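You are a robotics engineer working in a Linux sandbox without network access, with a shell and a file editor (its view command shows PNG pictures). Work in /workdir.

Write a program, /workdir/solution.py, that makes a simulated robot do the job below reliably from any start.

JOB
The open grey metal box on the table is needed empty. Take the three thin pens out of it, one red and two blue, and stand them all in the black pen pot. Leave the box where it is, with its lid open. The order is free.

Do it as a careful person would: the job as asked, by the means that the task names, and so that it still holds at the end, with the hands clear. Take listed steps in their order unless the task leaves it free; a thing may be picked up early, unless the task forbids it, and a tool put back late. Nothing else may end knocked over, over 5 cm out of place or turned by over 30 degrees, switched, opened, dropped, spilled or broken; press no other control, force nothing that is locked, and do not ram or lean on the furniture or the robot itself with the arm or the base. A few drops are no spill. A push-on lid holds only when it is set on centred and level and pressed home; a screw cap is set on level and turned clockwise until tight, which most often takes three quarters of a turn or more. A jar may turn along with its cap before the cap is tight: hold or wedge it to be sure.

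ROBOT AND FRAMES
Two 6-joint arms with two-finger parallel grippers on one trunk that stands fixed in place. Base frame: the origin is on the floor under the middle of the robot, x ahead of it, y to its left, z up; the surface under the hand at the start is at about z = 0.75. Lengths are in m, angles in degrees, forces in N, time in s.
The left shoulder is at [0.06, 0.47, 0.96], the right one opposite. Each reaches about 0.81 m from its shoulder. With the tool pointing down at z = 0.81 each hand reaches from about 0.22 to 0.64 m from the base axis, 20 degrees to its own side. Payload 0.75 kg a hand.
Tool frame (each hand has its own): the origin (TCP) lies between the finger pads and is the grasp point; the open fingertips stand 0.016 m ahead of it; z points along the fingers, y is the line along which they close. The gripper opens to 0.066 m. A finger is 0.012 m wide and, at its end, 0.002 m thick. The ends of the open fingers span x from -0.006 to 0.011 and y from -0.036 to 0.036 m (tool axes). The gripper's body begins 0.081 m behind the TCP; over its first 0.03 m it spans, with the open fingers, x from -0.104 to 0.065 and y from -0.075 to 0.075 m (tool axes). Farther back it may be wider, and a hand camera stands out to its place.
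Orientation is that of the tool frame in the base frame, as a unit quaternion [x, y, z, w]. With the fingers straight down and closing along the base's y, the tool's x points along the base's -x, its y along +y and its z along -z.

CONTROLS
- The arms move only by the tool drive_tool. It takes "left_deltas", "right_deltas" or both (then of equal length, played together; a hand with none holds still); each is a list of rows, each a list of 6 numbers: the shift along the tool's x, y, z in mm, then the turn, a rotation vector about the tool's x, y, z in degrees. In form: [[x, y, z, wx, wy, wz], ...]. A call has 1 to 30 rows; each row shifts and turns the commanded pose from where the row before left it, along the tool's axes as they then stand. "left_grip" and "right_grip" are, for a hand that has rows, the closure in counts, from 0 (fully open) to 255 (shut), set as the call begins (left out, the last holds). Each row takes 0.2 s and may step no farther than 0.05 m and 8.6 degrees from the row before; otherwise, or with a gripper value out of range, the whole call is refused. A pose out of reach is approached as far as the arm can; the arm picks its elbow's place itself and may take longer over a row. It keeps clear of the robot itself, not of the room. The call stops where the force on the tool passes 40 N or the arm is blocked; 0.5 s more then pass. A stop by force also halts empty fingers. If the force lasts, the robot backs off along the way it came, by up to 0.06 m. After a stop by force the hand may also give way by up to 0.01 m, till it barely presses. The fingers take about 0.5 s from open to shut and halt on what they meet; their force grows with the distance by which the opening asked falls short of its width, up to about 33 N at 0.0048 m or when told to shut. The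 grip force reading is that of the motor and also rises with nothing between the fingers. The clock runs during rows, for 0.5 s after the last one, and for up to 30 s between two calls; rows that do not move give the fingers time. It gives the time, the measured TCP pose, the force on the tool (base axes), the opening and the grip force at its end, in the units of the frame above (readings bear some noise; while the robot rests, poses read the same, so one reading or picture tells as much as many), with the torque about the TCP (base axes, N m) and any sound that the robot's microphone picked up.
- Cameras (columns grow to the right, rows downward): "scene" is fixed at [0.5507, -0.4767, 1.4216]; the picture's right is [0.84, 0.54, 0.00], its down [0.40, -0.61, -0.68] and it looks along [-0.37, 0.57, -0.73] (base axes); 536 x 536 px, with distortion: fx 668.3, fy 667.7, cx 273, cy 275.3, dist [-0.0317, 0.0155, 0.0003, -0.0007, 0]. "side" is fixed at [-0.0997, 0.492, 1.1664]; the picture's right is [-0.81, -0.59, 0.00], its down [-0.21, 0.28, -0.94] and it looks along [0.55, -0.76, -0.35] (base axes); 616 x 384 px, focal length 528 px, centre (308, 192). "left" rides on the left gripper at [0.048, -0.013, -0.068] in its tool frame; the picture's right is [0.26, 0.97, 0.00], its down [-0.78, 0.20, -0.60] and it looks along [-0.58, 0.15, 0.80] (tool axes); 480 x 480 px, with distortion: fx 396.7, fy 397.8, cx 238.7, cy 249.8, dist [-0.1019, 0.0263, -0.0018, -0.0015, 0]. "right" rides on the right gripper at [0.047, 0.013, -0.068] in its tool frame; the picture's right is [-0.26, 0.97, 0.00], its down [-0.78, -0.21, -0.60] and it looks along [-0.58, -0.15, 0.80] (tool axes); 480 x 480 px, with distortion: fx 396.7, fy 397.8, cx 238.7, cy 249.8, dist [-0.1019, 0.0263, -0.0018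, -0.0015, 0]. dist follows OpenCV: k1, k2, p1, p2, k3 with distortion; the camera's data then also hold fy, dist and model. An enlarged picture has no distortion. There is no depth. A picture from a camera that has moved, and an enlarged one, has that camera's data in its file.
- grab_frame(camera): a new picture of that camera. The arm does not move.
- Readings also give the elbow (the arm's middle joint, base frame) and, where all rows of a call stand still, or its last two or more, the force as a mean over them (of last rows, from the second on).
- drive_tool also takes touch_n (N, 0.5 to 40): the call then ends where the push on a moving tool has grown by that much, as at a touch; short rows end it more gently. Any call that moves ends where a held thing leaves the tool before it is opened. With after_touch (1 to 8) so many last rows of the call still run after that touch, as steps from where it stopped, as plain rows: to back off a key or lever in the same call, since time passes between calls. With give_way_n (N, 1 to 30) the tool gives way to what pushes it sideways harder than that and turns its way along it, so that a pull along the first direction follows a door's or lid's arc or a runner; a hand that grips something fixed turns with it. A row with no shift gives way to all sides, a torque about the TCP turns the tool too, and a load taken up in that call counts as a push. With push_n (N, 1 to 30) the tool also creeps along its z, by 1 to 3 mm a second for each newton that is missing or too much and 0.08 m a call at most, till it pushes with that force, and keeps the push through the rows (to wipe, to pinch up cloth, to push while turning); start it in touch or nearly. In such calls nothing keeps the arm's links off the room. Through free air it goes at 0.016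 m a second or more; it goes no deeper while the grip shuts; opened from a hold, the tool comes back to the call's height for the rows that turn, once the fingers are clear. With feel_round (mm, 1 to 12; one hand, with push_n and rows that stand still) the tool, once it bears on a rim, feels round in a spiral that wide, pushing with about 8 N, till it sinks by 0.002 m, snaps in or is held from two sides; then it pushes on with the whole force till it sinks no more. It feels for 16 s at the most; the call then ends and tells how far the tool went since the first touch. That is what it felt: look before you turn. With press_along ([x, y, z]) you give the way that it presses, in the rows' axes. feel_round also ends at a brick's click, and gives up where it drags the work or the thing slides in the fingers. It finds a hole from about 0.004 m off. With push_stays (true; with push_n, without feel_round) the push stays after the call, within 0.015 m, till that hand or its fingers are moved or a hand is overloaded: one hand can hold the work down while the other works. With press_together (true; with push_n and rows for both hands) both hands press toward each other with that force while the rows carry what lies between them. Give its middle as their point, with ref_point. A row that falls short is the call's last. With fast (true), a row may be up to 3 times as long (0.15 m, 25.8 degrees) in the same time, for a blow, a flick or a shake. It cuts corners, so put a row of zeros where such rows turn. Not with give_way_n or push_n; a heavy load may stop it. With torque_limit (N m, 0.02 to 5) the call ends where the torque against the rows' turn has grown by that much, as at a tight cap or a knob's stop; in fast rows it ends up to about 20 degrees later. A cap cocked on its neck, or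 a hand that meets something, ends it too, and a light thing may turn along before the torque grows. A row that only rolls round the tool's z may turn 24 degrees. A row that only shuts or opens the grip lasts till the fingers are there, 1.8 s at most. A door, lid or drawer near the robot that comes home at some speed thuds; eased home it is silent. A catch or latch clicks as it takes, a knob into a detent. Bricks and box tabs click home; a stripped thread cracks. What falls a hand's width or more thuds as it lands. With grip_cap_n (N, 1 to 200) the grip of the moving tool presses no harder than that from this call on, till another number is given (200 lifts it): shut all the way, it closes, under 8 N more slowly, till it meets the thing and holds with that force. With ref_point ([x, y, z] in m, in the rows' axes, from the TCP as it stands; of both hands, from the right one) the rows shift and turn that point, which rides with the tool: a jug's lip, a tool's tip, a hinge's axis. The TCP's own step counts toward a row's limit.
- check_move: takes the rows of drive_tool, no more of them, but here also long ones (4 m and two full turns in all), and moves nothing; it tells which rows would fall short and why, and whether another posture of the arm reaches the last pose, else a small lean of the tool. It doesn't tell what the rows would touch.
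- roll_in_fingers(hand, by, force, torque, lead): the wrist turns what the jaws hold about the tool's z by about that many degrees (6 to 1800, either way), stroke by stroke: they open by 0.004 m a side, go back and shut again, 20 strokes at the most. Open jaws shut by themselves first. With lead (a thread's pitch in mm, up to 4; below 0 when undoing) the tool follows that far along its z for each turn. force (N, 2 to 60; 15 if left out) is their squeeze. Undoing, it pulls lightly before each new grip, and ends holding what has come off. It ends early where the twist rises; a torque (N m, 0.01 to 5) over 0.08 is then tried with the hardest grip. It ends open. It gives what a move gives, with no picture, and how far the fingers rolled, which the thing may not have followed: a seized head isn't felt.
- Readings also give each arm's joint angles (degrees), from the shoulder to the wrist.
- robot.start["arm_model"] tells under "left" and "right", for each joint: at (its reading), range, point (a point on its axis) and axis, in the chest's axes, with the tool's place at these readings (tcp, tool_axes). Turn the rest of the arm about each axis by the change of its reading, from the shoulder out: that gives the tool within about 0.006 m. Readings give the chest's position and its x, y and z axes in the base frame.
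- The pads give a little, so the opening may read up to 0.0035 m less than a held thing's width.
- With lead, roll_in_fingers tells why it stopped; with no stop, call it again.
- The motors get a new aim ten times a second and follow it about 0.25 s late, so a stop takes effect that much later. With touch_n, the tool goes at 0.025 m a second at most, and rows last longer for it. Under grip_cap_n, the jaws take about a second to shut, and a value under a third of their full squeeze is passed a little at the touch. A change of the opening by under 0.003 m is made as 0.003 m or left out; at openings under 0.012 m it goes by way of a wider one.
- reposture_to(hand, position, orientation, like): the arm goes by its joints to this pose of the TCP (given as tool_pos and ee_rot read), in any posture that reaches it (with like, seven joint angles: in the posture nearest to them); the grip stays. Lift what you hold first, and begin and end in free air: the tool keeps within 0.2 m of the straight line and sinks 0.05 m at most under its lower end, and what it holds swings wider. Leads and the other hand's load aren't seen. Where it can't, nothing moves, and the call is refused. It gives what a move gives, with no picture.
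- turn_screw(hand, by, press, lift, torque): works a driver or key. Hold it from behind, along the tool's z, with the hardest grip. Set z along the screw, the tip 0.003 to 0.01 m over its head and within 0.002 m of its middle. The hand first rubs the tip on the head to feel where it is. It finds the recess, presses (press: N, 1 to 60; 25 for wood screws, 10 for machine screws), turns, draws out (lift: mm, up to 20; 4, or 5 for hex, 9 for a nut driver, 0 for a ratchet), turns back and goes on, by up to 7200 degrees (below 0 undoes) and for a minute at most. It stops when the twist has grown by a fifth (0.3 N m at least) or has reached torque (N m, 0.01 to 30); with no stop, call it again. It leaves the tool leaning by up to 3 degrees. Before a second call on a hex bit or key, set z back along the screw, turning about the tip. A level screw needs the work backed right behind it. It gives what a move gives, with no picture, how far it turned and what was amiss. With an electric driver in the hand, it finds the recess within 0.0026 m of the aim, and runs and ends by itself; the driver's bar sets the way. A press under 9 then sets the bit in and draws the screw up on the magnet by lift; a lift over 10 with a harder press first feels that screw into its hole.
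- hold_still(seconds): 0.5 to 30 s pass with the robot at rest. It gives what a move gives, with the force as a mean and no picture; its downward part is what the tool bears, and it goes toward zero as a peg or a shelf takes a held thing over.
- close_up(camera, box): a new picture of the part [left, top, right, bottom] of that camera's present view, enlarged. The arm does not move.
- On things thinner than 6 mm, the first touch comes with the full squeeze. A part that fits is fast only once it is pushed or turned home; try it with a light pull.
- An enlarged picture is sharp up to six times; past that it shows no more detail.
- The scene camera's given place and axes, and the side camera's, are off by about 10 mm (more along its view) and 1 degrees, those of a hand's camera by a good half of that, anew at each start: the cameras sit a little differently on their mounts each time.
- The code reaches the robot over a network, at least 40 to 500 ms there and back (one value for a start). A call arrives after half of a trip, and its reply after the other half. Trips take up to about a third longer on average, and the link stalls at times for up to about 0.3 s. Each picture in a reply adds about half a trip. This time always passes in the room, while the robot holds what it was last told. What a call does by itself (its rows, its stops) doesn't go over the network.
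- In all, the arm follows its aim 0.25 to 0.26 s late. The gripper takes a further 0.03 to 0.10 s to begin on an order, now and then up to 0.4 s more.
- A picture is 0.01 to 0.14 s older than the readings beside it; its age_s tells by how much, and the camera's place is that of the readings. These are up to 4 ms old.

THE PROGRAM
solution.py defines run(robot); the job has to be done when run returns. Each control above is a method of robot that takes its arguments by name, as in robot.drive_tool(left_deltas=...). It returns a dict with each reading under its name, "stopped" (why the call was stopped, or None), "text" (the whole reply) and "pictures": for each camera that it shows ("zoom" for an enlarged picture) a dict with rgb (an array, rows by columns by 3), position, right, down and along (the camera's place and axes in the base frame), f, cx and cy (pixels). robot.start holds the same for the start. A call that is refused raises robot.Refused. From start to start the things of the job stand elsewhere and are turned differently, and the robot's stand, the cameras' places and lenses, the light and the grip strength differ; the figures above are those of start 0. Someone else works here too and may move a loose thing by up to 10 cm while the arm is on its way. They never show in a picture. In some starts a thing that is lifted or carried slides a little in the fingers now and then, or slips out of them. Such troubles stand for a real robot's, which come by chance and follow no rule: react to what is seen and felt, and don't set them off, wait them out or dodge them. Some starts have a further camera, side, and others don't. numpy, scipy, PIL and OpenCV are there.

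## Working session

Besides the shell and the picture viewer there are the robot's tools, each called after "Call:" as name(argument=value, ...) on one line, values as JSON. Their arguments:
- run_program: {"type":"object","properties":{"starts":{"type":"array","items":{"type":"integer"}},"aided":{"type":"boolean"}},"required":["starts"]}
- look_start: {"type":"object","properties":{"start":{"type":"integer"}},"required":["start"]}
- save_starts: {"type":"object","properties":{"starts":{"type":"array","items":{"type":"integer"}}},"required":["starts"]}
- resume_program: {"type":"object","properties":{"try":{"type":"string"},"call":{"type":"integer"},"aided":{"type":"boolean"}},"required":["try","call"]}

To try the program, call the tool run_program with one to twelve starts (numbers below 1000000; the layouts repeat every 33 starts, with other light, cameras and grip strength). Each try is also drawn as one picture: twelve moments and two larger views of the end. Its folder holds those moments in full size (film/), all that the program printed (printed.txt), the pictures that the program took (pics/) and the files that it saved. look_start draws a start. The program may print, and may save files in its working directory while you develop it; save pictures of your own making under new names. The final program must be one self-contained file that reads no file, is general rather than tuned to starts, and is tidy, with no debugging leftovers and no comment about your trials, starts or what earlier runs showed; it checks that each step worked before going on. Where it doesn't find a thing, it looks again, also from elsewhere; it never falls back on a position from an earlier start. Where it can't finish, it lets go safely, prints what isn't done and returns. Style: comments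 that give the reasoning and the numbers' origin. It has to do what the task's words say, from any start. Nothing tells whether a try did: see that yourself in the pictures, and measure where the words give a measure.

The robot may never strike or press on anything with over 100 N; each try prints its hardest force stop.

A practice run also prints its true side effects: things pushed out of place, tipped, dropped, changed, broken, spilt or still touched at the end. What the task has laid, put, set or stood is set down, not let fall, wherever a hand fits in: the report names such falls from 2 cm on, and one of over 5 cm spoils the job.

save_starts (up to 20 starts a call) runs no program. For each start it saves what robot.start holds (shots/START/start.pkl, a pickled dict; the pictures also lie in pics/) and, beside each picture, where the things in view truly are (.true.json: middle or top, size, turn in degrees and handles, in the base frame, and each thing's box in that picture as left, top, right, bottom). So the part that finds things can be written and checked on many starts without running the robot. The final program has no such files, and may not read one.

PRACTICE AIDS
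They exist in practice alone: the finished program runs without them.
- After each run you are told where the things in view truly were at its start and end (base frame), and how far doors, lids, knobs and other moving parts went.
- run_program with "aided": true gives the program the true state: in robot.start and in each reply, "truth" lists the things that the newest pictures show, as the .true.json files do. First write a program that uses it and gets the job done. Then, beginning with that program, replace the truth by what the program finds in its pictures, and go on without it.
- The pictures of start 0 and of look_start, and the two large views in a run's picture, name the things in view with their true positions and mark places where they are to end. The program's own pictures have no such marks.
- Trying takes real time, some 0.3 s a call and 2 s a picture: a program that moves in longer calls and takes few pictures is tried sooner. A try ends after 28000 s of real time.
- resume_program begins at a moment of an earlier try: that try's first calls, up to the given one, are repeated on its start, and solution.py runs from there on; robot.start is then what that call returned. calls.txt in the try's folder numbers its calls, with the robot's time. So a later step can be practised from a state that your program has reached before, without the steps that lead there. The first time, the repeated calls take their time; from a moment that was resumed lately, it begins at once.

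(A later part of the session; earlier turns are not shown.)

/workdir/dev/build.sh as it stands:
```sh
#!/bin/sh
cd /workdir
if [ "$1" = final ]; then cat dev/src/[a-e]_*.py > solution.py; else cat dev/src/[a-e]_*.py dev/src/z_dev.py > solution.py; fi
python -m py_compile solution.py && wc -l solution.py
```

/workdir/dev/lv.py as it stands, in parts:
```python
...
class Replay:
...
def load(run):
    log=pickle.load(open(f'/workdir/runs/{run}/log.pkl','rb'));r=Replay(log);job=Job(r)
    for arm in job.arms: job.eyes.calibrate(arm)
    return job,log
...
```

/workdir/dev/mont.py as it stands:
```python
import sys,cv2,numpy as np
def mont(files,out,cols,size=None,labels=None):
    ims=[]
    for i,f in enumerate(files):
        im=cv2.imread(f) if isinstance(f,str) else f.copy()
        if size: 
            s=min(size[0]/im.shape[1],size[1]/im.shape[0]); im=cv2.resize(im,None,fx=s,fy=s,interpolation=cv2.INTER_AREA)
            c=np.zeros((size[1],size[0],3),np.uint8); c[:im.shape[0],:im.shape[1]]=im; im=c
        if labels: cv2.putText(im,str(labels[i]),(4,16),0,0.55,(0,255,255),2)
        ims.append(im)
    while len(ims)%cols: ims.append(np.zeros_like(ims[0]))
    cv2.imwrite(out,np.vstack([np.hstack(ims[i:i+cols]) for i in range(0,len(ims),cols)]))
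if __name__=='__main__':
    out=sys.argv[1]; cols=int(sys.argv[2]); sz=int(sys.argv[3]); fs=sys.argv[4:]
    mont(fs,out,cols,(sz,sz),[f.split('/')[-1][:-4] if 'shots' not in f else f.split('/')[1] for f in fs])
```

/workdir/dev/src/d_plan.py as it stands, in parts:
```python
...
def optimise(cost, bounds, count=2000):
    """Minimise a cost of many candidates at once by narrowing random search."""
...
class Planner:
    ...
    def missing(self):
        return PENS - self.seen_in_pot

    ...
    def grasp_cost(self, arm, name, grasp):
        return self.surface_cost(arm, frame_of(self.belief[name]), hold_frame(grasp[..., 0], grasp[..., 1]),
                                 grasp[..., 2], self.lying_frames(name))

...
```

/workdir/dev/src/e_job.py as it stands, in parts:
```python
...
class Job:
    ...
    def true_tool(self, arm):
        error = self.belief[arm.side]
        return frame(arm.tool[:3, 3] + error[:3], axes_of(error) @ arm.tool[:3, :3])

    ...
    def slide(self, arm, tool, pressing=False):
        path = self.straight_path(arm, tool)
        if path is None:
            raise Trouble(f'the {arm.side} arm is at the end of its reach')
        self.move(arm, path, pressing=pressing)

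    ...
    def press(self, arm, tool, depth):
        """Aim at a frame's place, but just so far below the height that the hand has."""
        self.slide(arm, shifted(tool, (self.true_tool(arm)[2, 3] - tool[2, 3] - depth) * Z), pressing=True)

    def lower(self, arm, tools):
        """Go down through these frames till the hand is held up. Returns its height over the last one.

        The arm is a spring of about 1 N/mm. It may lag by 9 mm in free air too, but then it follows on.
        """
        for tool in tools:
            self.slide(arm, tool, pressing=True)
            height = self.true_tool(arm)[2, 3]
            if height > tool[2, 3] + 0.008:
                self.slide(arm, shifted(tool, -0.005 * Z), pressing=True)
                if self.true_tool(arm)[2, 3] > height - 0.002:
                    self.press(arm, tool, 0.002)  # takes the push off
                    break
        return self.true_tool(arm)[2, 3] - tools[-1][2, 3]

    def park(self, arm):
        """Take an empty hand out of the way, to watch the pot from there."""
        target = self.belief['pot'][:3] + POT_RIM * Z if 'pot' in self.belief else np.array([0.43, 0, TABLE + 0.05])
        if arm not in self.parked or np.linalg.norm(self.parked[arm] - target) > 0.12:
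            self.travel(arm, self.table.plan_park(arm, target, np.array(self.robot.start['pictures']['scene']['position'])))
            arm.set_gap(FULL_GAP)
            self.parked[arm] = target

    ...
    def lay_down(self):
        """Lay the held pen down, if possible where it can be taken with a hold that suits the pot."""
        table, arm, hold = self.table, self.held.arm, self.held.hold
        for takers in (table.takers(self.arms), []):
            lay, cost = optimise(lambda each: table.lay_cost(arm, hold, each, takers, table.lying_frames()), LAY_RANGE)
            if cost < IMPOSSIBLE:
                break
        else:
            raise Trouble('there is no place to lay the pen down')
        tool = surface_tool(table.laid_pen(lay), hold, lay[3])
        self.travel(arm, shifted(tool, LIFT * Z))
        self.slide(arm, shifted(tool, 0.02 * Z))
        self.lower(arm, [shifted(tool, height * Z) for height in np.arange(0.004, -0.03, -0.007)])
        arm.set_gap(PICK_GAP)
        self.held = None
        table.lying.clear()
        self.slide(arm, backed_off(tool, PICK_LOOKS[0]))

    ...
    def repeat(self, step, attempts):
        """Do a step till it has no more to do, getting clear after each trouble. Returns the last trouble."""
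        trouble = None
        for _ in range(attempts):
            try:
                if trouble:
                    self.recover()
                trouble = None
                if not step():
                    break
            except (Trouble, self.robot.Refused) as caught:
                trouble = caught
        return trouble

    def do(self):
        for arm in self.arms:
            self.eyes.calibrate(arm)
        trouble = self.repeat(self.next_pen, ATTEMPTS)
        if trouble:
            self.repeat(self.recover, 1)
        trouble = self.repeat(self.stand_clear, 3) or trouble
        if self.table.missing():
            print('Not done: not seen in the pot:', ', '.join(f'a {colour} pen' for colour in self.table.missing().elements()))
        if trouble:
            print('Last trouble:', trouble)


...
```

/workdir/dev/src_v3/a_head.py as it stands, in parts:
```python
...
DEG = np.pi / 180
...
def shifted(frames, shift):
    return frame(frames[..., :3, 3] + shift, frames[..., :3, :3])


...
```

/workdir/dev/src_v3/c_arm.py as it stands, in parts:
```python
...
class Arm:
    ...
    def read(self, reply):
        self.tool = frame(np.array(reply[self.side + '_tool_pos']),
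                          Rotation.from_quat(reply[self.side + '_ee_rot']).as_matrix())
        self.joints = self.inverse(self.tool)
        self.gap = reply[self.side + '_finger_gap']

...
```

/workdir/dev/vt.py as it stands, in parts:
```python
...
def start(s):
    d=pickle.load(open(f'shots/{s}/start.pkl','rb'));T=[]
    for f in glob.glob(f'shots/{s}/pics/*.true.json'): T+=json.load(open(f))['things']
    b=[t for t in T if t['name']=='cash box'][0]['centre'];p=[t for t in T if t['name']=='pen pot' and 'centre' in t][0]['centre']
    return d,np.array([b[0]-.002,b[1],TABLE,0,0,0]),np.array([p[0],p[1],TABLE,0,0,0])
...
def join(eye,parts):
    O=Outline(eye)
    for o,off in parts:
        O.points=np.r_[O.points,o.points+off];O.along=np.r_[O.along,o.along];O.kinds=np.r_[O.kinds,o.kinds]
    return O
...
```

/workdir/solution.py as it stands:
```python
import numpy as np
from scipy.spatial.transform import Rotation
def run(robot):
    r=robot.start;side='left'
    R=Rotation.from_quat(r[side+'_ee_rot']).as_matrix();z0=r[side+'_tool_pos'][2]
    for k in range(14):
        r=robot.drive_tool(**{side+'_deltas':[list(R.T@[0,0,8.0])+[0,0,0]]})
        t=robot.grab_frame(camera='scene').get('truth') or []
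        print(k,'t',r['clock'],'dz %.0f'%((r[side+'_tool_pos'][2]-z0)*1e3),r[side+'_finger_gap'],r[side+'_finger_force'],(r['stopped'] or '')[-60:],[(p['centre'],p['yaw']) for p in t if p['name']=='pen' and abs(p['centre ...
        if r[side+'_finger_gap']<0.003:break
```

Call:
resume_program(try="017_start23", call=27, aided=true)

```text
start 23: the program ran to its end; ended at 96 s after 26 calls; force stops 0; side effects: none; picture: runs/018_start23/film.png
truly, at the start (base frame, m): pen middle [0.45, 0.241, 0.759], turned 0.0 degrees; pen pot top [0.401, 0.022, 0.754], turned -13.0 degrees; pen middle [0.45, 0.291, 0.759], turned 0.0 degrees; pen middle [0.45, 0.341, 0.759], turned 0.0 degrees; pen pot middle [0.401, 0.022, 0.799], turned -13.0 degrees; cash box hook middle [0.359, 0.38, 0.782], turned to 70.0 degrees (shut 0.0, open 70.0); cash box middle [0.452, 0.291, 0.776], turned -90.0 degrees; cash box lid middle [0.58, 0.291, 0.883], turned to 105.0 degrees (shut 0.0, open 105.0)
truly, at the end (base frame, m): pen middle [0.45, 0.241, 0.759], turned 0.0 degrees; pen pot top [0.401, 0.022, 0.754], turned -13.0 degrees; pen middle [0.45, 0.291, 0.759], turned 0.0 degrees; pen middle [0.442, 0.346, 0.76], turned 1.0 degrees; cash box hook middle [0.359, 0.381, 0.782], turned to 70.0 degrees (shut 0.0, open 70.0); cash box middle [0.452, 0.291, 0.776], turned -90.0 degrees; cash box lid middle [0.581, 0.291, 0.883], turned to 105.0 degrees (shut 0.0, open 105.0); pen pot middle [0.401, 0.022, 0.799], turned -13.0 degrees; small flat parcel middle [0.626, -0.394, 0.761], turned -108.0 degrees; long flat parcel middle [0.686, -0.406, 0.814], turned -54.0 degrees
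truly, parts that move: cash box hook turns from 0 (shut) to 70 (open) degrees: 70 at the start, 70 to 70 on the way, 70 at the end; cash box lid turns from 0 (shut) to 105 (open) degrees: 105 at the start, 105 to 105 on the way, 105 at the end
0 t 79.1 dz 0 0.0117 10.3  [([0.448, 0.342, 0.759], 1.0)]
1 t 80.5 dz -0 0.0114 10.2  [([0.443, 0.344, 0.759], 1.0)]
2 t 82.4 dz 8 0.0114 7.5  [([0.443, 0.343, 0.763], 0.0)]
3 t 83.7 dz 15 0.0114 7.2  [([0.443, 0.344, 0.769], 0.0)]
4 t 85.0 dz 23 0.0114 7.4  [([0.442, 0.344, 0.777], 0.0)]
5 t 86.3 dz 31 0.0114 7.4  [([0.443, 0.344, 0.785], 0.0)]
6 t 87.6 dz 39 0.0114 7.1  [([0.443, 0.344, 0.793], 0.0)]
7 t 88.8 dz 47 0.0114 8.0  [([0.444, 0.344, 0.801], 0.0)]
8 t 90.1 dz 54 0.0114 7.7  [([0.444, 0.344, 0.809], 0.0)]
9 t 91.4 dz 63 0.0114 7.7  [([0.445, 0.344, 0.817], 1.0)]
10 t 92.7 dz 70 0.0114 7.4  [([0.445, 0.344, 0.825], 1.0)]
11 t 94.0 dz 79 0.0122 0.1  [([0.442, 0.346, 0.76], 1.0)]
12 t 95.6 dz 82 0.0 25.7 ng left the tool; the commanded pose is now the measured one [([0.442, 0.346, 0.76], 1.0)]
```

```bash
cd /workdir && python - <<'EOF'
p='dev/src/e_job.py';s=open(p).read()
a=s.index("        for tool in tools:\n            self.slide(arm, tool, pressing=True)\n            height =");b=s.index("    def park(self")
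s=s[:a]+'''        def height():
            return self.true_tool(arm)[2, 3]

        def follows(tool):
            before = height()
            self.slide(arm, tool, pressing=True)
            return height() < before - 0.002

        for tool in tools:
            moved = follows(tool)
            if height() > tool[2, 3] + 0.008 and not (moved and follows(shifted(tool, -0.005 * Z))):
                self.press(arm, tool, 0.002)  # takes the push off
                break
        return height() - tools[-1][2, 3]

'''+s[b:]
s=s.replace("np.arange(0.004, -0.03, -0.007)","np.arange(0.004, -0.03, -0.005)")
a=s.index("        if self.table.missing():\n            print(");b=s.index("        if trouble:\n            print(")
s=s[:a]+'''        left_out = PENS - Counter(colour for colour, _ in self.table.standing)
        for colour in left_out.elements():
            print(f'Not done: a {colour} pen is not in the pot.')
        for colour in (self.table.missing() - left_out).elements():
            print(f'A {colour} pen was stood in the pot and lies nowhere else, but it does not show among the others.')
'''+s[b:]
open(p,'w').write(s)
EOF
dev/build.sh; cat > dev/t15.py <<'EOF'
# jumps of things between pictures
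import sys,pickle,glob,numpy as np
for d in sorted(sum((glob.glob(f'/workdir/runs/{p}*') for p in sys.argv[1:]),[])):
    try: log=pickle.load(open(d+'/log.pkl','rb'))
    except Exception: continue
    last={};pens=None;out=[];lost=False;held=False
    for i,(n,kw,r) in enumerate(log):
        if n=='drive_tool':
            side='left' if 'left_deltas' in kw else 'right'
            if r['stopped'] and 'left the tool' in r['stopped']: lost=True
            if kw.get(side+'_grip')==255: held=True
        T=r.get('truth') or []
        for t in T:
            if 'centre' in t and t['name']!='pen' and 'hook' not in t['name'] and 'lid' not in t['name']:
                c=np.array(t['centre'])
                if t['name'] in last and np.linalg.norm(c-last[t['name']])>0.012: out.append(f"{i}:{t['name']} moved {np.linalg.norm(c-last[t['name']])*1e3:.0f}")
                last[t['name']]=c
        P=[t for t in T if t['name']=='pen']
        if len(P)==3:
            if pens:
                new=[t for t in P if t['centre'][2]<0.805 and min(np.linalg.norm(np.subtract(t['centre'],o['centre'])) for o in pens)>0.004]
                gone=[o for o in pens if min(np.linalg.norm(np.subtract(t['centre'],o['centre'])) for t in P)>0.004]
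                for t in new:
                    if lost or not held:
                        q=np.subtract(t['centre'],last.get('cash box',0))*1e3
                        out.append(f"{i}:{'slip' if lost else 'MOVED'} box({q[0]:.0f},{q[1]:.0f}) z{t['centre'][2]*1e3:.0f} yaw{t['yaw']:.0f} d{min([np.linalg.norm(np.subtract(t['centre'],o['centre'])[:2]) for o in gone] or [0])*1e3:.0f}")
            pens=P;lost=False;held=False
    if out: print(d.split('/')[-1],' | '.join(out))
EOF
python dev/t15.py 012 014 015 016 017 | cut -c1-260
```

```text
1583 solution.py
012_start4 149:MOVED box(-111,-140) z775 yaw-53 d4 | 150:MOVED box(-110,-142) z763 yaw-53 d2 | 151:MOVED box(-110,-141) z756 yaw-53 d1 | 152:MOVED box(-108,-146) z756 yaw-53 d5
012_start6 65:slip box(110,-365) z756 yaw-133 d170 | 81:slip box(-9,48) z759 yaw-2 d10 | 101:MOVED box(20,38) z775 yaw61 d2 | 102:MOVED box(21,38) z761 yaw61 d1 | 121:slip box(21,23) z758 yaw62 d12
014_start5 29:slip box(-10,48) z759 yaw-1 d9
014_start6 77:MOVED box(-53,-190) z773 yaw-7 d5 | 78:MOVED box(-54,-190) z757 yaw-7 d1
014_start7 110:MOVED box(-60,-173) z778 yaw6 d0 | 111:MOVED box(-62,-172) z761 yaw7 d2 | 112:MOVED box(-62,-173) z755 yaw7 d1
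015_start12 53:MOVED box(-1,-50) z759 yaw1 d4 | 54:MOVED box(0,-50) z759 yaw2 d7 | 54:MOVED box(-2,2) z759 yaw-3 d5
015_start6 96:MOVED box(8,13) z782 yaw58 d2 | 97:MOVED box(6,13) z764 yaw58 d2 | 98:MOVED box(5,13) z760 yaw58 d1 | 101:MOVED box(11,9) z758 yaw58 d4
015_start8 56:MOVED box(-2,45) z758 yaw1 d5
015_start9 26:slip box(-10,-42) z759 yaw1 d11
016_start14 27:MOVED box(-2,-44) z760 yaw-3 d6
016_start15 30:slip box(-5,44) z758 yaw1 d8 | 49:slip box(-7,3) z758 yaw1 d8
016_start19 61:MOVED box(-2,-44) z760 yaw-2 d6
016_start20 77:slip box(-12,6) z760 yaw1 d10 | 109:MOVED box(-11,18) z760 yaw-1 d8
016_start21 62:slip box(-12,-3) z758 yaw1 d12 | 112:MOVED box(-1,56) z760 yaw-3 d4
016_start26 27:MOVED box(-2,-46) z760 yaw-1 d4 | 94:MOVED box(-2,45) z758 yaw0 d5 | 100:MOVED box(-25,17) z781 yaw-68 d4 | 101:MOVED box(-25,21) z761 yaw-67 d4
016_start32 33:MOVED box(-63,-186) z782 yaw-21 d5 | 34:MOVED box(-64,-186) z766 yaw-21 d1 | 35:MOVED box(-64,-185) z756 yaw-21 d1 | 91:slip box(-6,-4) z758 yaw-2 d6 | 113:MOVED box(-59,-187) z780 yaw-20 d7 | 114:MOVED box(-59,-189) z765 yaw-20 d2 | 115:MOVED b
017_start23 28:slip box(-5,49) z759 yaw1 d4 | 133:slip box(-6,50) z758 yaw2 d4
017_start24 32:slip box(-31,3) z785 yaw0 d24
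017_start26 30:slip box(-11,-50) z760 yaw-2 d9 | 86:MOVED box(-152,16) z782 yaw65 d4 | 87:MOVED box(-155,21) z760 yaw65 d6 | 88:MOVED box(-154,20) z755 yaw65 d1 | 109:slip box(-160,8) z756 yaw62 d13 | 157:slip box(-6,3) z760 yaw14 d4
017_start28 98:MOVED box(-2,-5) z758 yaw1 d5
017_start29 92:slip box(-4,57) z760 yaw0 d5
017_start30 99:slip box(-8,53) z760 yaw2 d6 | 118:slip box(-12,59) z760 yaw3 d8 | 137:slip box(-11,61) z760 yaw3 d8
017_start31 47:slip box(-6,-5) z760 yaw-1 d12
017_start32 33:MOVED box(-163,-31) z776 yaw59 d4 | 34:MOVED box(-164,-30) z760 yaw59 d1 | 35:MOVED box(-164,-30) z755 yaw59 d0 | 39:MOVED box(-159,-34) z754 yaw59 d6 | 95:MOVED box(-162,-1) z773 yaw58 d4 | 96:MOVED box(-164,2) z757 yaw58 d4 | 118:slip box(-169
017_start6 30:slip box(-8,-39) z759 yaw0 d11 | 83:slip box(-47,-57) z758 yaw63 d69 | 104:MOVED box(-128,14) z777 yaw82 d2 | 105:MOVED box(-127,13) z761 yaw83 d1 | 106:MOVED box(-127,13) z755 yaw83 d0 | 113:MOVED box(-124,18) z777 yaw83 d6 | 114:MOVED box(-124,
```

```bash
cd /workdir && awk 'length>112{print FILENAME":"FNR": "length}' dev/src/[a-e]*.py | wc -l; awk 'length>112{print FILENAME":"FNR": "$0}' dev/src/[a-e]*.py | cut -c9-; python -m pyflakes --version; python -m pycodestyle --version; python -m black --version
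```

```text
38
a_head.py:74:     return np.linalg.norm(between[:3, 3]) < distance and Rotation.from_matrix(between[:3, :3]).magnitude() < angle
b_vision.py:121:             self.cache[kind, blur] = np.array([dxx, dxy, dyy]) * blur ** 2 if is_line else np.array([dx, dy]) * blur
b_vision.py:129:             self.cache[kind, blur, 0] = [cv2.dilate(layer, np.ones((2, 2)))[::2, ::2].copy() for layer in layers]
b_vision.py:299:         edges = [('light line', far - 0.0025, BOX_RIM), ('grey step', far - 0.0013, 0.005 if outside else BOX_RIM)]
b_vision.py:325:         outline.line('dark step', flank + 0.02 * Z, flank + 0.08 * Z, int(10 * unit(eye) @ unit(eye * [1, 1, 0])) + 1, out)
b_vision.py:335:         outline.line(colour + ' step', edge + X * (BARREL_START + 0.008), edge + X * (BARREL_END - 0.003), 16, out)
c_arm.py:103:         self.drive([[0] * 6] * 6, grip_cap_n=GRIP_FORCE, **{self.side + '_grip': round(255 * (1 - gap / FULL_GAP))})
d_plan.py:53:     """Tool frames that lead away from a pen stood in the pot, rising so that the fingers do not drag the rim."""
d_plan.py:60:     return frame((POT_RIM + POT_FLOOR) / 2 * Z - (PEN_HALF - (POT_RIM - POT_FLOOR) / 2 / np.cos(lean))[..., None] * axes[..., 0], axes)
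d_plan.py:84:                     (BOX_HALF + 0.03 - abs(in_box[..., :2])).min(-1), 0.08 - np.hypot(from_pot[..., 0], from_pot[..., 1])]
d_plan.py:135:         tools = np.array([backed_off(tool, PICK_LOOKS[0]), backed_off(tool, 0.03), tool, shifted(tool, LIFT * Z)])
d_plan.py:137:                 + np.minimum(strain(self.room_from_pens(hand_spheres(PICK_GAP), tool, others) + 0.004, 0.012), 3)
d_plan.py:187:         then = [self.surface_cost(taker, pen, new_hold, lay[:, 4], others) + cost for taker, new_hold, cost in takers]
d_plan.py:197:                 self.lay_cost(arm, hold, rest, takers, self.lying_frames(name)) if takers else self.stand_cost(arm, hold, rest))
d_plan.py:224:             return (self.course_cost(arm, tools[None], FULL_GAP, 0.05) - 3 * unit(offset)[:, 2] + 3 * offset[:, 2]
d_plan.py:227:         best, least = optimise(cost, np.c_[target + [[-0.25, -0.25, 0.28], [0.25, 0.25, 0.45]], [-np.pi, np.pi]], 500)
d_plan.py:232:         sights = unit(np.array(list(itertools.product((0.3, 0.45, 0.6), np.linspace(-0.35, 0.35, 8), [TABLE]))) - eye)
d_plan.py:237:             chain = [places, backed_off(tools, WRIST_TO_TCP)[:, :3, 3], arm.forward(joints)[1], arm.shoulder + 0 * places]
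d_plan.py:240:             return (self.course_cost(arm, tools[None], FULL_GAP, 0.03) + np.maximum(1 - misses / 0.12, 0).mean(-1)
d_plan.py:263:             ways = [arm.inverse(shifted(arm.forward(end)[0], each[..., 3 * i:3 * i + 3])) for i, end in enumerate(ends)]
e_job.py:139:             found = self.seek(view, shape, found.match.mean[6:] * [1, 1, 0, 0, 0, 1] + [0, 0, TABLE, 0, 0, 0], MOVED, 6000)
e_job.py:148:         grid = np.stack(np.meshgrid(np.arange(0.15, 0.8, 0.001), np.arange(-0.6, 0.6, 0.001), [TABLE + 0.009]), -1)[:, :, 0]
e_job.py:152:         outside_pot.cover(self.pixels(view, pot + np.r_[ring * POT_RADIUS, ring * (POT_RADIUS + 0.012) + 0.13 * Z]))
e_job.py:174:             return self.seek(view, shape, pen_pose(middle, end - start), sigma + spread(doubt, doubt, 0, 0.1, 0, 7))
e_job.py:184:         propped = best_of(seek(way, heights, spread(0, 0, 10, 0, 8, 0)) for way in (ends, ends[::-1]) for heights in PROPS)
e_job.py:210:         finds = [found for found in self.lying_pens(view, lying[name]) if distance(found.match.mean[6:9]) < 0.13]
e_job.py:246:         barrel = np.array([x * X + 0.003 * out for x in np.linspace(BARREL_START, RING, 8) for out in (Y, Z, -Y, -Z)])
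e_job.py:248:             finds = [self.seek(view, lambda eye, _: pen_outline(eye, colour), pen_pose(pot + pose[:3, 3], pose[:3, 0]),
e_job.py:320:         near = are_near(self.true_tool(arm), tool, 0.045, 25 * DEG) and self.straight_path(arm, tool) is not None
e_job.py:350:         target = self.belief['pot'][:3] + POT_RIM * Z if 'pot' in self.belief else np.array([0.43, 0, TABLE + 0.05])
e_job.py:352:             self.travel(arm, self.table.plan_park(arm, target, np.array(self.robot.start['pictures']['scene']['position'])))
e_job.py:363:             tool, cost, arm = min(((*self.table.plan_view(arm, target), arm) for arm in self.arms), key=lambda plan: plan[1])
e_job.py:408:         return sum(np.linalg.norm(place - self.belief[name][:3]) < 0.03 for each, place in self.failures if each is arm)
e_job.py:431:         if not self.eyes.find(view, 'box', far=not close) and not close and self.table.over_box(self.belief[name][:3]):
e_job.py:507:         short = self.lower(arm, [shifted(hover, (tool - hover)[:3, 3] * share) for share in (depths + HOVER) / (depths[-1] + HOVER)])
e_job.py:529:         self.look_into_pot(view, [colour for colour, _ in table.standing] if self.eyes.find(view, 'pot') else [])
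e_job.py:535:             lay, cost = optimise(lambda each: table.lay_cost(arm, hold, each, takers, table.lying_frames()), LAY_RANGE)
e_job.py:619:             print(f'A {colour} pen was stood in the pot and lies nowhere else, but it does not show among the others.')
python3.13: No module named pyflakes
python3.13: No module named pycodestyle
python3.13: No module named black
```

```bash
cd /workdir && dev/build.sh final && cp solution.py dev/final_v1.py && grep -n "truth\|open(" solution.py
```

```text
1499 solution.py
```

Call:
run_program(starts=[100,207,314,421,528,635,742,849,956,1063,1170,1277])

```text
start 100: the program ran to its end; ended at 249 s after 118 calls; force stops 0; side effects: none; picture: runs/019_start100/film.png
truly, at the start (base frame, m): pen middle [0.45, 0.02, 0.759], turned 0.0 degrees; pen middle [0.45, 0.07, 0.759], turned 0.0 degrees; pen middle [0.45, 0.12, 0.759], turned 0.0 degrees; pen pot middle [0.475, -0.155, 0.799], turned -8.0 degrees; cash box hook middle [0.359, 0.159, 0.782], turned to 70.0 degrees (shut 0.0, open 70.0); cash box lid middle [0.58, 0.07, 0.883], turned to 105.0 degrees (shut 0.0, open 105.0); cash box middle [0.452, 0.07, 0.776], turned -90.0 degrees; small flat parcel middle [0.626, -0.395, 0.761], turned -108.0 degrees; long flat parcel middle [0.686, -0.407, 0.814], turned -54.0 degrees
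truly, at the end (base frame, m): pen middle [0.481, -0.154, 0.813], turned -131.0 degrees; pen pot top [0.475, -0.155, 0.754], turned -8.0 degrees; pen middle [0.47, -0.162, 0.812], turned 102.0 degrees; pen middle [0.46, -0.147, 0.815], turned 44.0 degrees
truly, parts that move: cash box hook turns from 0 (shut) to 70 (open) degrees: 70 at the start, 70 to 70 on the way, 70 at the end; cash box lid turns from 0 (shut) to 105 (open) degrees: 105 at the start, 105 to 105 on the way, 105 at the end

start 207: the program ran to its end; ended at 236 s after 116 calls; force stops 0; side effects: none; picture: runs/019_start207/film.png
truly, at the start (base frame, m): pen middle [0.45, 0.192, 0.759], turned 0.0 degrees; pen pot top [0.347, 0.004, 0.754], turned 165.0 degrees; pen middle [0.45, 0.242, 0.759], turned 0.0 degrees; pen middle [0.45, 0.292, 0.759], turned 0.0 degrees; pen pot middle [0.347, 0.004, 0.799], turned 165.0 degrees; cash box hook middle [0.359, 0.331, 0.782], turned to 70.0 degrees (shut 0.0, open 70.0); cash box middle [0.452, 0.242, 0.776], turned -90.0 degrees; cash box lid middle [0.58, 0.242, 0.883], turned to 105.0 degrees (shut 0.0, open 105.0)
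truly, at the end (base frame, m): pen middle [0.343, -0.005, 0.813], turned 123.0 degrees; pen pot top [0.347, 0.004, 0.754], turned 165.0 degrees; pen middle [0.371, -0.003, 0.822], turned 112.0 degrees; pen middle [0.355, 0.001, 0.812], turned 116.0 degrees; cash box lid middle [0.58, 0.242, 0.883], turned to 105.0 degrees (shut 0.0, open 105.0); cash box hook middle [0.359, 0.332, 0.782], turned to 70.0 degrees (shut 0.0, open 70.0); cash box middle [0.452, 0.242, 0.776], turned -90.0 degrees
truly, parts that move: cash box hook turns from 0 (shut) to 70 (open) degrees: 70 at the start, 70 to 70 on the way, 70 at the end; cash box lid turns from 0 (shut) to 105 (open) degrees: 105 at the start, 105 to 105 on the way, 105 at the end

start 314: the program ran to its end; ended at 321 s after 138 calls; force stops 0; side effects: none; picture: runs/019_start314/film.png
truly, at the start (base frame, m): pen middle [0.427, 0.1, 0.759], turned 0.0 degrees; pen pot top [0.413, -0.136, 0.754], turned 118.0 degrees; pen middle [0.427, 0.15, 0.759], turned 0.0 degrees; pen middle [0.427, 0.2, 0.759], turned 0.0 degrees; pen pot middle [0.413, -0.136, 0.799], turned 118.0 degrees; cash box hook middle [0.336, 0.239, 0.782], turned to 70.0 degrees (shut 0.0, open 70.0); cash box lid middle [0.557, 0.15, 0.883], turned to 105.0 degrees (shut 0.0, open 105.0); cash box middle [0.429, 0.15, 0.776], turned -90.0 degrees
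truly, at the end (base frame, m): pen middle [0.407, -0.157, 0.821], turned 124.0 degrees; pen pot top [0.413, -0.135, 0.754], turned 118.0 degrees; pen middle [0.411, -0.142, 0.813], turned 121.0 degrees; pen middle [0.426, -0.134, 0.814], turned 112.0 degrees; cash box hook middle [0.336, 0.24, 0.782], turned to 70.0 degrees (shut 0.0, open 70.0); pen pot middle [0.413, -0.135, 0.799], turned 118.0 degrees
truly, parts that move: cash box hook turns from 0 (shut) to 70 (open) degrees: 70 at the start, 70 to 70 on the way, 70 at the end; cash box lid turns from 0 (shut) to 105 (open) degrees: 105 at the start, 105 to 105 on the way, 105 at the end

start 421: the program ran to its end; ended at 289 s after 119 calls; force stops 0; side effects: none; picture: runs/019_start421/film.png
truly, at the start (base frame, m): pen middle [0.45, -0.033, 0.759], turned 0.0 degrees; pen pot top [0.402, -0.183, 0.754], turned 88.0 degrees; pen middle [0.45, 0.017, 0.759], turned 0.0 degrees; pen middle [0.45, 0.067, 0.759], turned 0.0 degrees; pen pot middle [0.402, -0.183, 0.799], turned 88.0 degrees; cash box hook middle [0.359, 0.106, 0.782], turned to 70.0 degrees (shut 0.0, open 70.0); cash box lid middle [0.58, 0.017, 0.883], turned to 105.0 degrees (shut 0.0, open 105.0); cash box middle [0.452, 0.017, 0.776], turned -90.0 degrees; small flat parcel middle [0.626, -0.345, 0.761], turned -108.0 degrees; long flat parcel middle [0.686, -0.357, 0.814], turned -54.0 degrees; red basket middle [0.71, -0.41, 0.81], turned -90.0 degrees
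truly, at the end (base frame, m): pen middle [0.408, -0.18, 0.812], turned 169.0 degrees; pen pot top [0.402, -0.183, 0.754], turned 89.0 degrees; pen middle [0.406, -0.192, 0.814], turned 173.0 degrees; pen middle [0.415, -0.165, 0.816], turned 158.0 degrees; pen pot middle [0.402, -0.183, 0.799], turned 89.0 degrees
truly, parts that move: cash box hook turns from 0 (shut) to 70 (open) degrees: 70 at the start, 70 to 70 on the way, 70 at the end; cash box lid turns from 0 (shut) to 105 (open) degrees: 105 at the start, 105 to 105 on the way, 105 at the end

start 528: the program ran to its end; ended at 456 s after 168 calls; force stops 0; side effects: none; picture: runs/019_start528/film.png
truly, at the start (base frame, m): pen middle [0.4, 0.0, 0.759], turned 0.0 degrees; pen pot top [0.377, -0.154, 0.754], turned -100.0 degrees; pen middle [0.4, 0.05, 0.759], turned 0.0 degrees; pen middle [0.4, 0.1, 0.759], turned 0.0 degrees; pen pot middle [0.377, -0.154, 0.799], turned -100.0 degrees; cash box hook middle [0.309, 0.139, 0.782], turned to 70.0 degrees (shut 0.0, open 70.0); cash box lid middle [0.53, 0.05, 0.883], turned to 105.0 degrees (shut 0.0, open 105.0); cash box middle [0.402, 0.05, 0.776], turned -90.0 degrees; right drawer of the table middle [0.498, -0.34, 0.655], slid to 0.0 (shut 0.0, open 0.31); left drawer of the table middle [0.498, 0.26, 0.655], slid to 0.0 (shut 0.0, open 0.31)
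truly, at the end (base frame, m): pen middle [0.385, -0.149, 0.813], turned 157.0 degrees; pen pot top [0.377, -0.154, 0.754], turned -100.0 degrees; pen middle [0.399, -0.142, 0.822], turned 150.0 degrees; pen middle [0.38, -0.165, 0.814], turned 168.0 degrees; pen pot middle [0.377, -0.154, 0.799], turned -100.0 degrees; right drawer of the table middle [0.498, -0.34, 0.655], slid to 0.0 (shut 0.0, open 0.31)
truly, parts that move: cash box hook turns from 0 (shut) to 70 (open) degrees: 70 at the start, 70 to 70 on the way, 70 at the end; cash box lid turns from 0 (shut) to 105 (open) degrees: 105 at the start, 105 to 105 on the way, 105 at the end; right drawer of the table slides from 0 (shut) to 310 (open) mm: 0 at the start, 0 to 0 on the way, 0 at the end; left drawer of the table slides from 0 (shut) to 310 (open) mm: 0 at the start, 0 to 0 on the way, 0 at the end

start 635: the program ran to its end; ended at 341 s after 149 calls; force stops 0; side effects: none; picture: runs/019_start635/film.png
truly, at the start (base frame, m): pen middle [0.5, 0.189, 0.759], turned 0.0 degrees; pen pot top [0.438, 0.037, 0.754], turned -128.0 degrees; pen middle [0.5, 0.239, 0.759], turned 0.0 degrees; pen middle [0.5, 0.289, 0.759], turned 0.0 degrees; cash box hook middle [0.409, 0.328, 0.782], turned to 70.0 degrees (shut 0.0, open 70.0); pen pot middle [0.438, 0.037, 0.799], turned -128.0 degrees; cash box middle [0.502, 0.239, 0.776], turned -90.0 degrees; cash box lid middle [0.63, 0.239, 0.883], turned to 105.0 degrees (shut 0.0, open 105.0)
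truly, at the end (base frame, m): pen middle [0.426, 0.024, 0.816], turned 126.0 degrees; pen pot top [0.438, 0.037, 0.754], turned -128.0 degrees; pen middle [0.444, 0.029, 0.813], turned 176.0 degrees; pen middle [0.445, 0.046, 0.813], turned 167.0 degrees; cash box hook middle [0.409, 0.329, 0.782], turned to 70.0 degrees (shut 0.0, open 70.0)
truly, parts that move: cash box hook turns from 0 (shut) to 70 (open) degrees: 70 at the start, 70 to 70 on the way, 70 at the end; cash box lid turns from 0 (shut) to 105 (open) degrees: 105 at the start, 105 to 105 on the way, 105 at the end

start 742: the program ran to its end; ended at 250 s after 114 calls; force stops 0; side effects: none; picture: runs/019_start742/film.png
truly, at the start (base frame, m): pen middle [0.45, -0.122, 0.759], turned 0.0 degrees; pen pot top [0.436, -0.344, 0.754], turned 115.0 degrees; pen middle [0.45, -0.072, 0.759], turned 0.0 degrees; pen middle [0.45, -0.022, 0.759], turned 0.0 degrees; cash box hook middle [0.359, 0.017, 0.782], turned to 70.0 degrees (shut 0.0, open 70.0); cash box lid middle [0.58, -0.072, 0.883], turned to 105.0 degrees (shut 0.0, open 105.0); cash box middle [0.452, -0.072, 0.776], turned -90.0 degrees; pen pot middle [0.436, -0.344, 0.799], turned 115.0 degrees; small flat parcel middle [0.626, -0.395, 0.761], turned -108.0 degrees
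truly, at the end (base frame, m): pen middle [0.449, -0.336, 0.814], turned 138.0 degrees; pen pot top [0.436, -0.344, 0.754], turned 115.0 degrees; pen middle [0.44, -0.349, 0.813], turned 149.0 degrees; pen middle [0.445, -0.366, 0.822], turned 159.0 degrees; pen pot middle [0.436, -0.344, 0.799], turned 115.0 degrees
truly, parts that move: cash box hook turns from 0 (shut) to 70 (open) degrees: 70 at the start, 70 to 70 on the way, 70 at the end; cash box lid turns from 0 (shut) to 105 (open) degrees: 105 at the start, 105 to 105 on the way, 105 at the end

start 849: the program ran to its end; ended at 319 s after 137 calls; force stops 0; side effects: none; picture: runs/019_start849/film.png
truly, at the start (base frame, m): pen middle [0.405, 0.05, 0.759], turned 0.0 degrees; pen pot top [0.319, -0.183, 0.754], turned 93.0 degrees; pen middle [0.405, 0.1, 0.759], turned 0.0 degrees; pen middle [0.405, 0.15, 0.759], turned 0.0 degrees; pen pot middle [0.319, -0.183, 0.799], turned 93.0 degrees; cash box hook middle [0.314, 0.189, 0.782], turned to 70.0 degrees (shut 0.0, open 70.0); cash box lid middle [0.535, 0.1, 0.883], turned to 105.0 degrees (shut 0.0, open 105.0); cash box middle [0.407, 0.1, 0.776], turned -90.0 degrees
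truly, at the end (base frame, m): pen middle [0.319, -0.183, 0.813], turned -43.0 degrees; pen pot top [0.321, -0.188, 0.754], turned 96.0 degrees; pen middle [0.334, -0.198, 0.815], turned 68.0 degrees; pen middle [0.322, -0.193, 0.815], turned 172.0 degrees; pen pot middle [0.321, -0.188, 0.799], turned 96.0 degrees; cash box hook middle [0.314, 0.19, 0.782], turned to 70.0 degrees (shut 0.0, open 70.0)
truly, parts that move: cash box hook turns from 0 (shut) to 70 (open) degrees: 70 at the start, 70 to 70 on the way, 70 at the end; cash box lid turns from 0 (shut) to 105 (open) degrees: 105 at the start, 105 to 105 on the way, 105 at the end

start 956: the program ran to its end; ended at 604 s after 238 calls; force stops 0; side effects: none; picture: runs/019_start956/film.png
truly, at the start (base frame, m): pen middle [0.531, 0.05, 0.759], turned 0.0 degrees; pen middle [0.531, 0.1, 0.759], turned 0.0 degrees; pen middle [0.531, 0.15, 0.759], turned 0.0 degrees; cash box hook middle [0.44, 0.189, 0.782], turned to 70.0 degrees (shut 0.0, open 70.0); cash box middle [0.533, 0.1, 0.776], turned -90.0 degrees; cash box lid middle [0.661, 0.1, 0.883], turned to 105.0 degrees (shut 0.0, open 105.0); pen pot middle [0.615, -0.123, 0.799], turned -2.0 degrees
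truly, at the end (base frame, m): pen middle [0.622, -0.137, 0.814], turned -176.0 degrees; pen pot top [0.615, -0.123, 0.754], turned -2.0 degrees; pen middle [0.622, -0.126, 0.812], turned -172.0 degrees; pen middle [0.618, -0.116, 0.813], turned -170.0 degrees; long flat parcel middle [0.686, -0.406, 0.814], turned -54.0 degrees; small flat parcel middle [0.626, -0.394, 0.761], turned -108.0 degrees; red basket middle [0.71, -0.46, 0.81], turned -90.0 degrees; square parcel middle [0.648, -0.581, 0.77], turned -95.0 degrees; cash box hook middle [0.439, 0.19, 0.782], turned to 70.0 degrees (shut 0.0, open 70.0); thin stick parcel middle [0.693, -0.522, 0.766], turned -18.0 degrees
truly, parts that move: cash box hook turns from 0 (shut) to 70 (open) degrees: 70 at the start, 70 to 70 on the way, 70 at the end; cash box lid turns from 0 (shut) to 105 (open) degrees: 105 at the start, 105 to 105 on the way, 105 at the end

start 1063: the program ran to its end; ended at 628 s after 245 calls; force stops 0; side effects: none; picture: runs/019_start1063/film.png
truly, at the start (base frame, m): pen middle [0.45, 0.125, 0.759], turned 0.0 degrees; pen pot top [0.484, -0.061, 0.754], turned -158.0 degrees; pen middle [0.45, 0.175, 0.759], turned 0.0 degrees; pen middle [0.45, 0.225, 0.759], turned 0.0 degrees; pen pot middle [0.484, -0.061, 0.799], turned -158.0 degrees; cash box hook middle [0.359, 0.264, 0.782], turned to 70.0 degrees (shut 0.0, open 70.0); cash box lid middle [0.58, 0.175, 0.883], turned to 105.0 degrees (shut 0.0, open 105.0); cash box middle [0.452, 0.175, 0.776], turned -90.0 degrees
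truly, at the end (base frame, m): pen middle [0.486, -0.046, 0.814], turned -169.0 degrees; pen pot top [0.484, -0.061, 0.754], turned -158.0 degrees; pen middle [0.489, -0.06, 0.812], turned -164.0 degrees; pen middle [0.498, -0.081, 0.823], turned 131.0 degrees; cash box hook middle [0.359, 0.266, 0.782], turned to 70.0 degrees (shut 0.0, open 70.0); cash box lid middle [0.58, 0.175, 0.883], turned to 105.0 degrees (shut 0.0, open 105.0)
truly, parts that move: cash box hook turns from 0 (shut) to 70 (open) degrees: 70 at the start, 70 to 70 on the way, 70 at the end; cash box lid turns from 0 (shut) to 105 (open) degrees: 105 at the start, 105 to 105 on the way, 105 at the end

start 1170: the program ran to its end; ended at 247 s after 113 calls; force stops 0; side effects: none; picture: runs/019_start1170/film.png
truly, at the start (base frame, m): pen middle [0.385, 0.1, 0.759], turned 0.0 degrees; pen pot top [0.265, -0.068, 0.754], turned 163.0 degrees; pen middle [0.385, 0.15, 0.759], turned 0.0 degrees; pen middle [0.385, 0.2, 0.759], turned 0.0 degrees; cash box hook middle [0.294, 0.239, 0.782], turned to 70.0 degrees (shut 0.0, open 70.0); cash box lid middle [0.515, 0.15, 0.883], turned to 105.0 degrees (shut 0.0, open 105.0); cash box middle [0.387, 0.15, 0.776], turned -90.0 degrees; pen pot middle [0.265, -0.068, 0.799], turned 163.0 degrees
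truly, at the end (base frame, m): pen middle [0.247, -0.062, 0.816], turned 56.0 degrees; pen pot top [0.265, -0.068, 0.754], turned 163.0 degrees; pen middle [0.268, -0.08, 0.814], turned 38.0 degrees; pen middle [0.259, -0.069, 0.813], turned 45.0 degrees; cash box lid middle [0.516, 0.15, 0.883], turned to 105.0 degrees (shut 0.0, open 105.0); cash box hook middle [0.295, 0.238, 0.782], turned to 70.0 degrees (shut 0.0, open 70.0); cash box middle [0.387, 0.149, 0.776], turned -90.0 degrees
truly, parts that move: cash box hook turns from 0 (shut) to 70 (open) degrees: 70 at the start, 70 to 70 on the way, 70 at the end; cash box lid turns from 0 (shut) to 105 (open) degrees: 105 at the start, 105 to 105 on the way, 105 at the end

start 1277: the program ran to its end; ended at 280 s after 134 calls; force stops 0; side effects: none; picture: runs/019_start1277/film.png
truly, at the start (base frame, m): pen middle [0.45, 0.241, 0.759], turned 0.0 degrees; pen pot top [0.401, 0.022, 0.754], turned -13.0 degrees; pen middle [0.45, 0.291, 0.759], turned 0.0 degrees; pen middle [0.45, 0.341, 0.759], turned 0.0 degrees; cash box hook middle [0.359, 0.38, 0.782], turned to 70.0 degrees (shut 0.0, open 70.0); pen pot middle [0.401, 0.022, 0.799], turned -13.0 degrees; cash box middle [0.452, 0.291, 0.776], turned -90.0 degrees; cash box lid middle [0.58, 0.291, 0.883], turned to 105.0 degrees (shut 0.0, open 105.0)
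truly, at the end (base frame, m): pen middle [0.396, 0.01, 0.815], turned 141.0 degrees; pen pot top [0.401, 0.023, 0.754], turned -13.0 degrees; pen middle [0.42, 0.029, 0.816], turned 122.0 degrees; pen middle [0.405, 0.02, 0.812], turned 136.0 degrees; cash box hook middle [0.359, 0.38, 0.782], turned to 70.0 degrees (shut 0.0, open 70.0); cash box lid middle [0.581, 0.291, 0.883], turned to 105.0 degrees (shut 0.0, open 105.0); cash box middle [0.452, 0.291, 0.776], turned -90.0 degrees
truly, parts that move: cash box hook turns from 0 (shut) to 70 (open) degrees: 70 at the start, 70 to 70 on the way, 70 at the end; cash box lid turns from 0 (shut) to 105 (open) degrees: 105 at the start, 105 to 105 on the way, 105 at the end
```

View /workdir/runs/019_start1063/film.png

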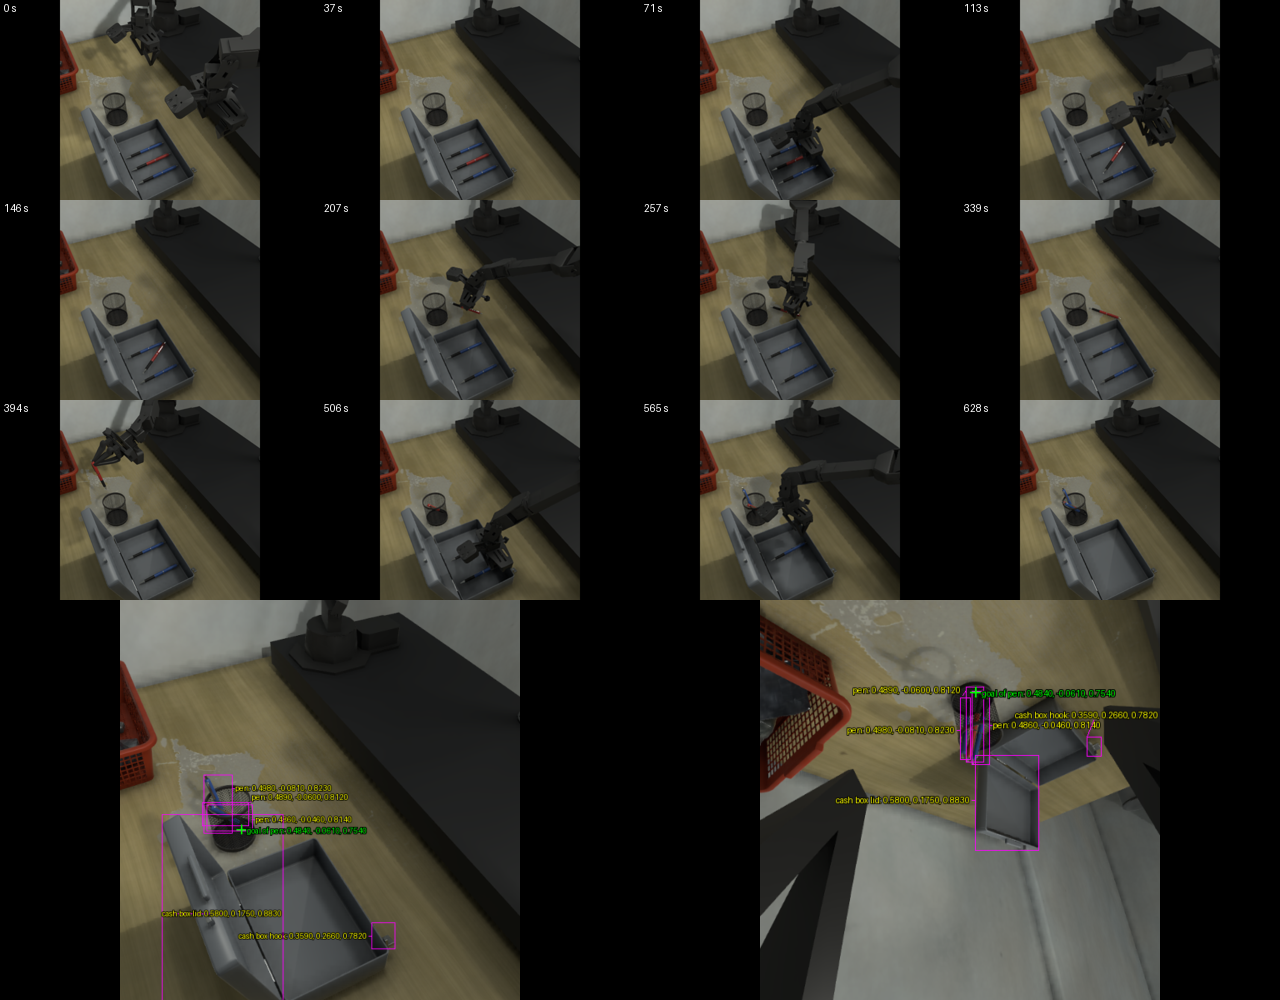

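```bash
cd /workdir; ls runs/019_start1063 runs/019_start1063/film; ls runs/019_start1063/pics | head -8; grep -v "drive_tool$\|grab_frame$" runs/019_start1063/calls.txt | head; wc -c runs/019*/printed.txt
```

```text
runs/019_start1063:
calls.txt
film
film.png
pics
printed.txt
solution.py

runs/019_start1063/film:
00_0s.png
01_37s.png
02_71s.png
03_113s.png
04_146s.png
05_207s.png
06_257s.png
07_339s.png
08_394s.png
09_506s.png
10_565s.png
11_628s.png
000_left.json
000_left.png
000_right.json
000_right.png
000_scene.json
000_scene.png
000_side.json
000_side.png
0 runs/019_start100/printed.txt
0 runs/019_start1063/printed.txt
0 runs/019_start1170/printed.txt
0 runs/019_start1277/printed.txt
0 runs/019_start207/printed.txt
0 runs/019_start314/printed.txt
0 runs/019_start421/printed.txt
0 runs/019_start528/printed.txt
0 runs/019_start635/printed.txt
0 runs/019_start742/printed.txt
0 runs/019_start849/printed.txt
0 runs/019_start956/printed.txt
0 total
```

```bash
cd /workdir && cat > dev/t16.py <<'EOF'
# how near a wall can a pen be taken?
exec(open('/workdir/dev/lv.py').read())
import vt
for s in map(int,sys.argv[1:]):
    d,b,p=vt.start(s);job=Job(Replay([(0,0,d)]));B=job.belief;P=job.table
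    B.start('box',b,EXACT);B.start('pot',p,EXACT)
    for arm in job.arms: arm.eye=np.array([.048,-.013*np.sign(arm.shoulder[1]),-.068])
    print(s,b[:2]*1e3,p[:2]*1e3)
    for name,out,far,yaw in (('right',-Y,.125,0),('left',Y,.125,0),('front',-X,.085,90),('back',X,.085,90)):
        for inside in (1,0):
            if name=='back' and not inside: continue
            row=''
            for dist in (5,10,15,20,25,30,40,50):
                pos=b[:3]+out*(far-0.003-dist/1e3 if inside else far+dist/1e3)+Z*(.009 if inside else .005)
                B.start('p',np.r_[pos,0,0,yaw*DEG],EXACT);P.lying['p']='blue'
                g,c=min((optimise(lambda e:P.grasp_cost(arm,'p',e),ANY_GRASP,500) for arm in job.arms),key=lambda x:x[1])
                row+=f' {dist}:'+(f'{c:.1f}/{g[2]/DEG:.0f}' if c<100 else '--')
            print('  ',name,'in ' if inside else 'out',row)
EOF
OMP_NUM_THREADS=1 python dev/t16.py 0 7 6
```

```text
0 [400.  50.] [ 377. -154.]
   right in   5:0.5/-8 10:0.7/-1 15:-- 20:-- 25:1.6/-24 30:1.0/-19 40:0.3/-10 50:0.0/-1
   right out  5:0.9/-17 10:1.8/-14 15:-- 20:-- 25:-- 30:-- 40:-- 50:--
   left in   5:0.0/-0 10:0.6/0 15:-- 20:-- 25:1.6/24 30:1.0/18 40:0.2/9 50:0.0/1
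   left out  5:0.0/0 10:0.6/0 15:-- 20:-- 25:1.6/-24 30:1.0/-18 40:0.3/-10 50:0.0/-0
   front in   5:0.0/-0 10:0.6/-0 15:-- 20:-- 25:1.7/23 30:1.0/18 40:0.2/9 50:0.0/1
   front out  5:0.0/0 10:0.6/0 15:-- 20:-- 25:-- 30:-- 40:0.7/-5 50:0.0/1
   back in   5:-- 10:-- 15:-- 20:-- 25:1.7/-22 30:1.0/-18 40:0.5/-15 50:0.2/-10
7 [450. 175.] [484. -61.]
   right in   5:0.0/0 10:0.6/-0 15:-- 20:-- 25:1.6/-24 30:1.0/-18 40:0.2/-9 50:0.0/-0
   right out  5:0.0/-0 10:0.6/-0 15:-- 20:-- 25:2.3/23 30:1.3/20 40:0.2/8 50:0.0/2
   left in   5:0.0/0 10:0.6/0 15:-- 20:-- 25:1.6/24 30:1.0/18 40:0.2/9 50:0.0/0
   left out  5:0.0/-0 10:0.6/0 15:-- 20:-- 25:1.6/-24 30:1.0/-18 40:0.3/-10 50:0.0/-0
   front in   5:0.0/-0 10:0.6/-0 15:-- 20:-- 25:1.6/24 30:1.0/18 40:0.2/9 50:0.0/1
   front out  5:0.0/0 10:0.6/0 15:-- 20:-- 25:2.3/-27 30:1.2/-13 40:0.3/-10 50:0.0/-1
   back in   5:-- 10:-- 15:-- 20:-- 25:1.6/-24 30:1.0/-18 40:0.5/-15 50:0.2/-10
6 [496.  50.] [ 471. -235.]
   right in   5:0.0/0 10:0.6/0 15:-- 20:-- 25:2.2/-25 30:1.5/-21 40:0.9/-13 50:0.3/1
   right out  5:0.0/-0 10:0.6/-0 15:-- 20:-- 25:-- 30:1.6/17 40:0.2/6 50:0.0/1
   left in   5:0.0/0 10:0.6/-0 15:-- 20:-- 25:1.9/23 30:1.1/18 40:0.2/9 50:0.0/1
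   left out  5:0.0/0 10:0.6/0 15:-- 20:-- 25:-- 30:-- 40:0.3/-5 50:0.0/-0
   front in   5:0.0/-0 10:0.6/-0 15:-- 20:-- 25:2.6/24 30:1.5/19 40:0.4/11 50:0.0/1
   front out  5:0.0/-0 10:0.6/0 15:-- 20:-- 25:1.7/-24 30:1.0/-19 40:0.3/-10 50:0.0/-1
   back in   5:-- 10:-- 15:-- 20:-- 25:1.9/-25 30:1.5/-24 40:1.0/-20 50:0.6/-15
```

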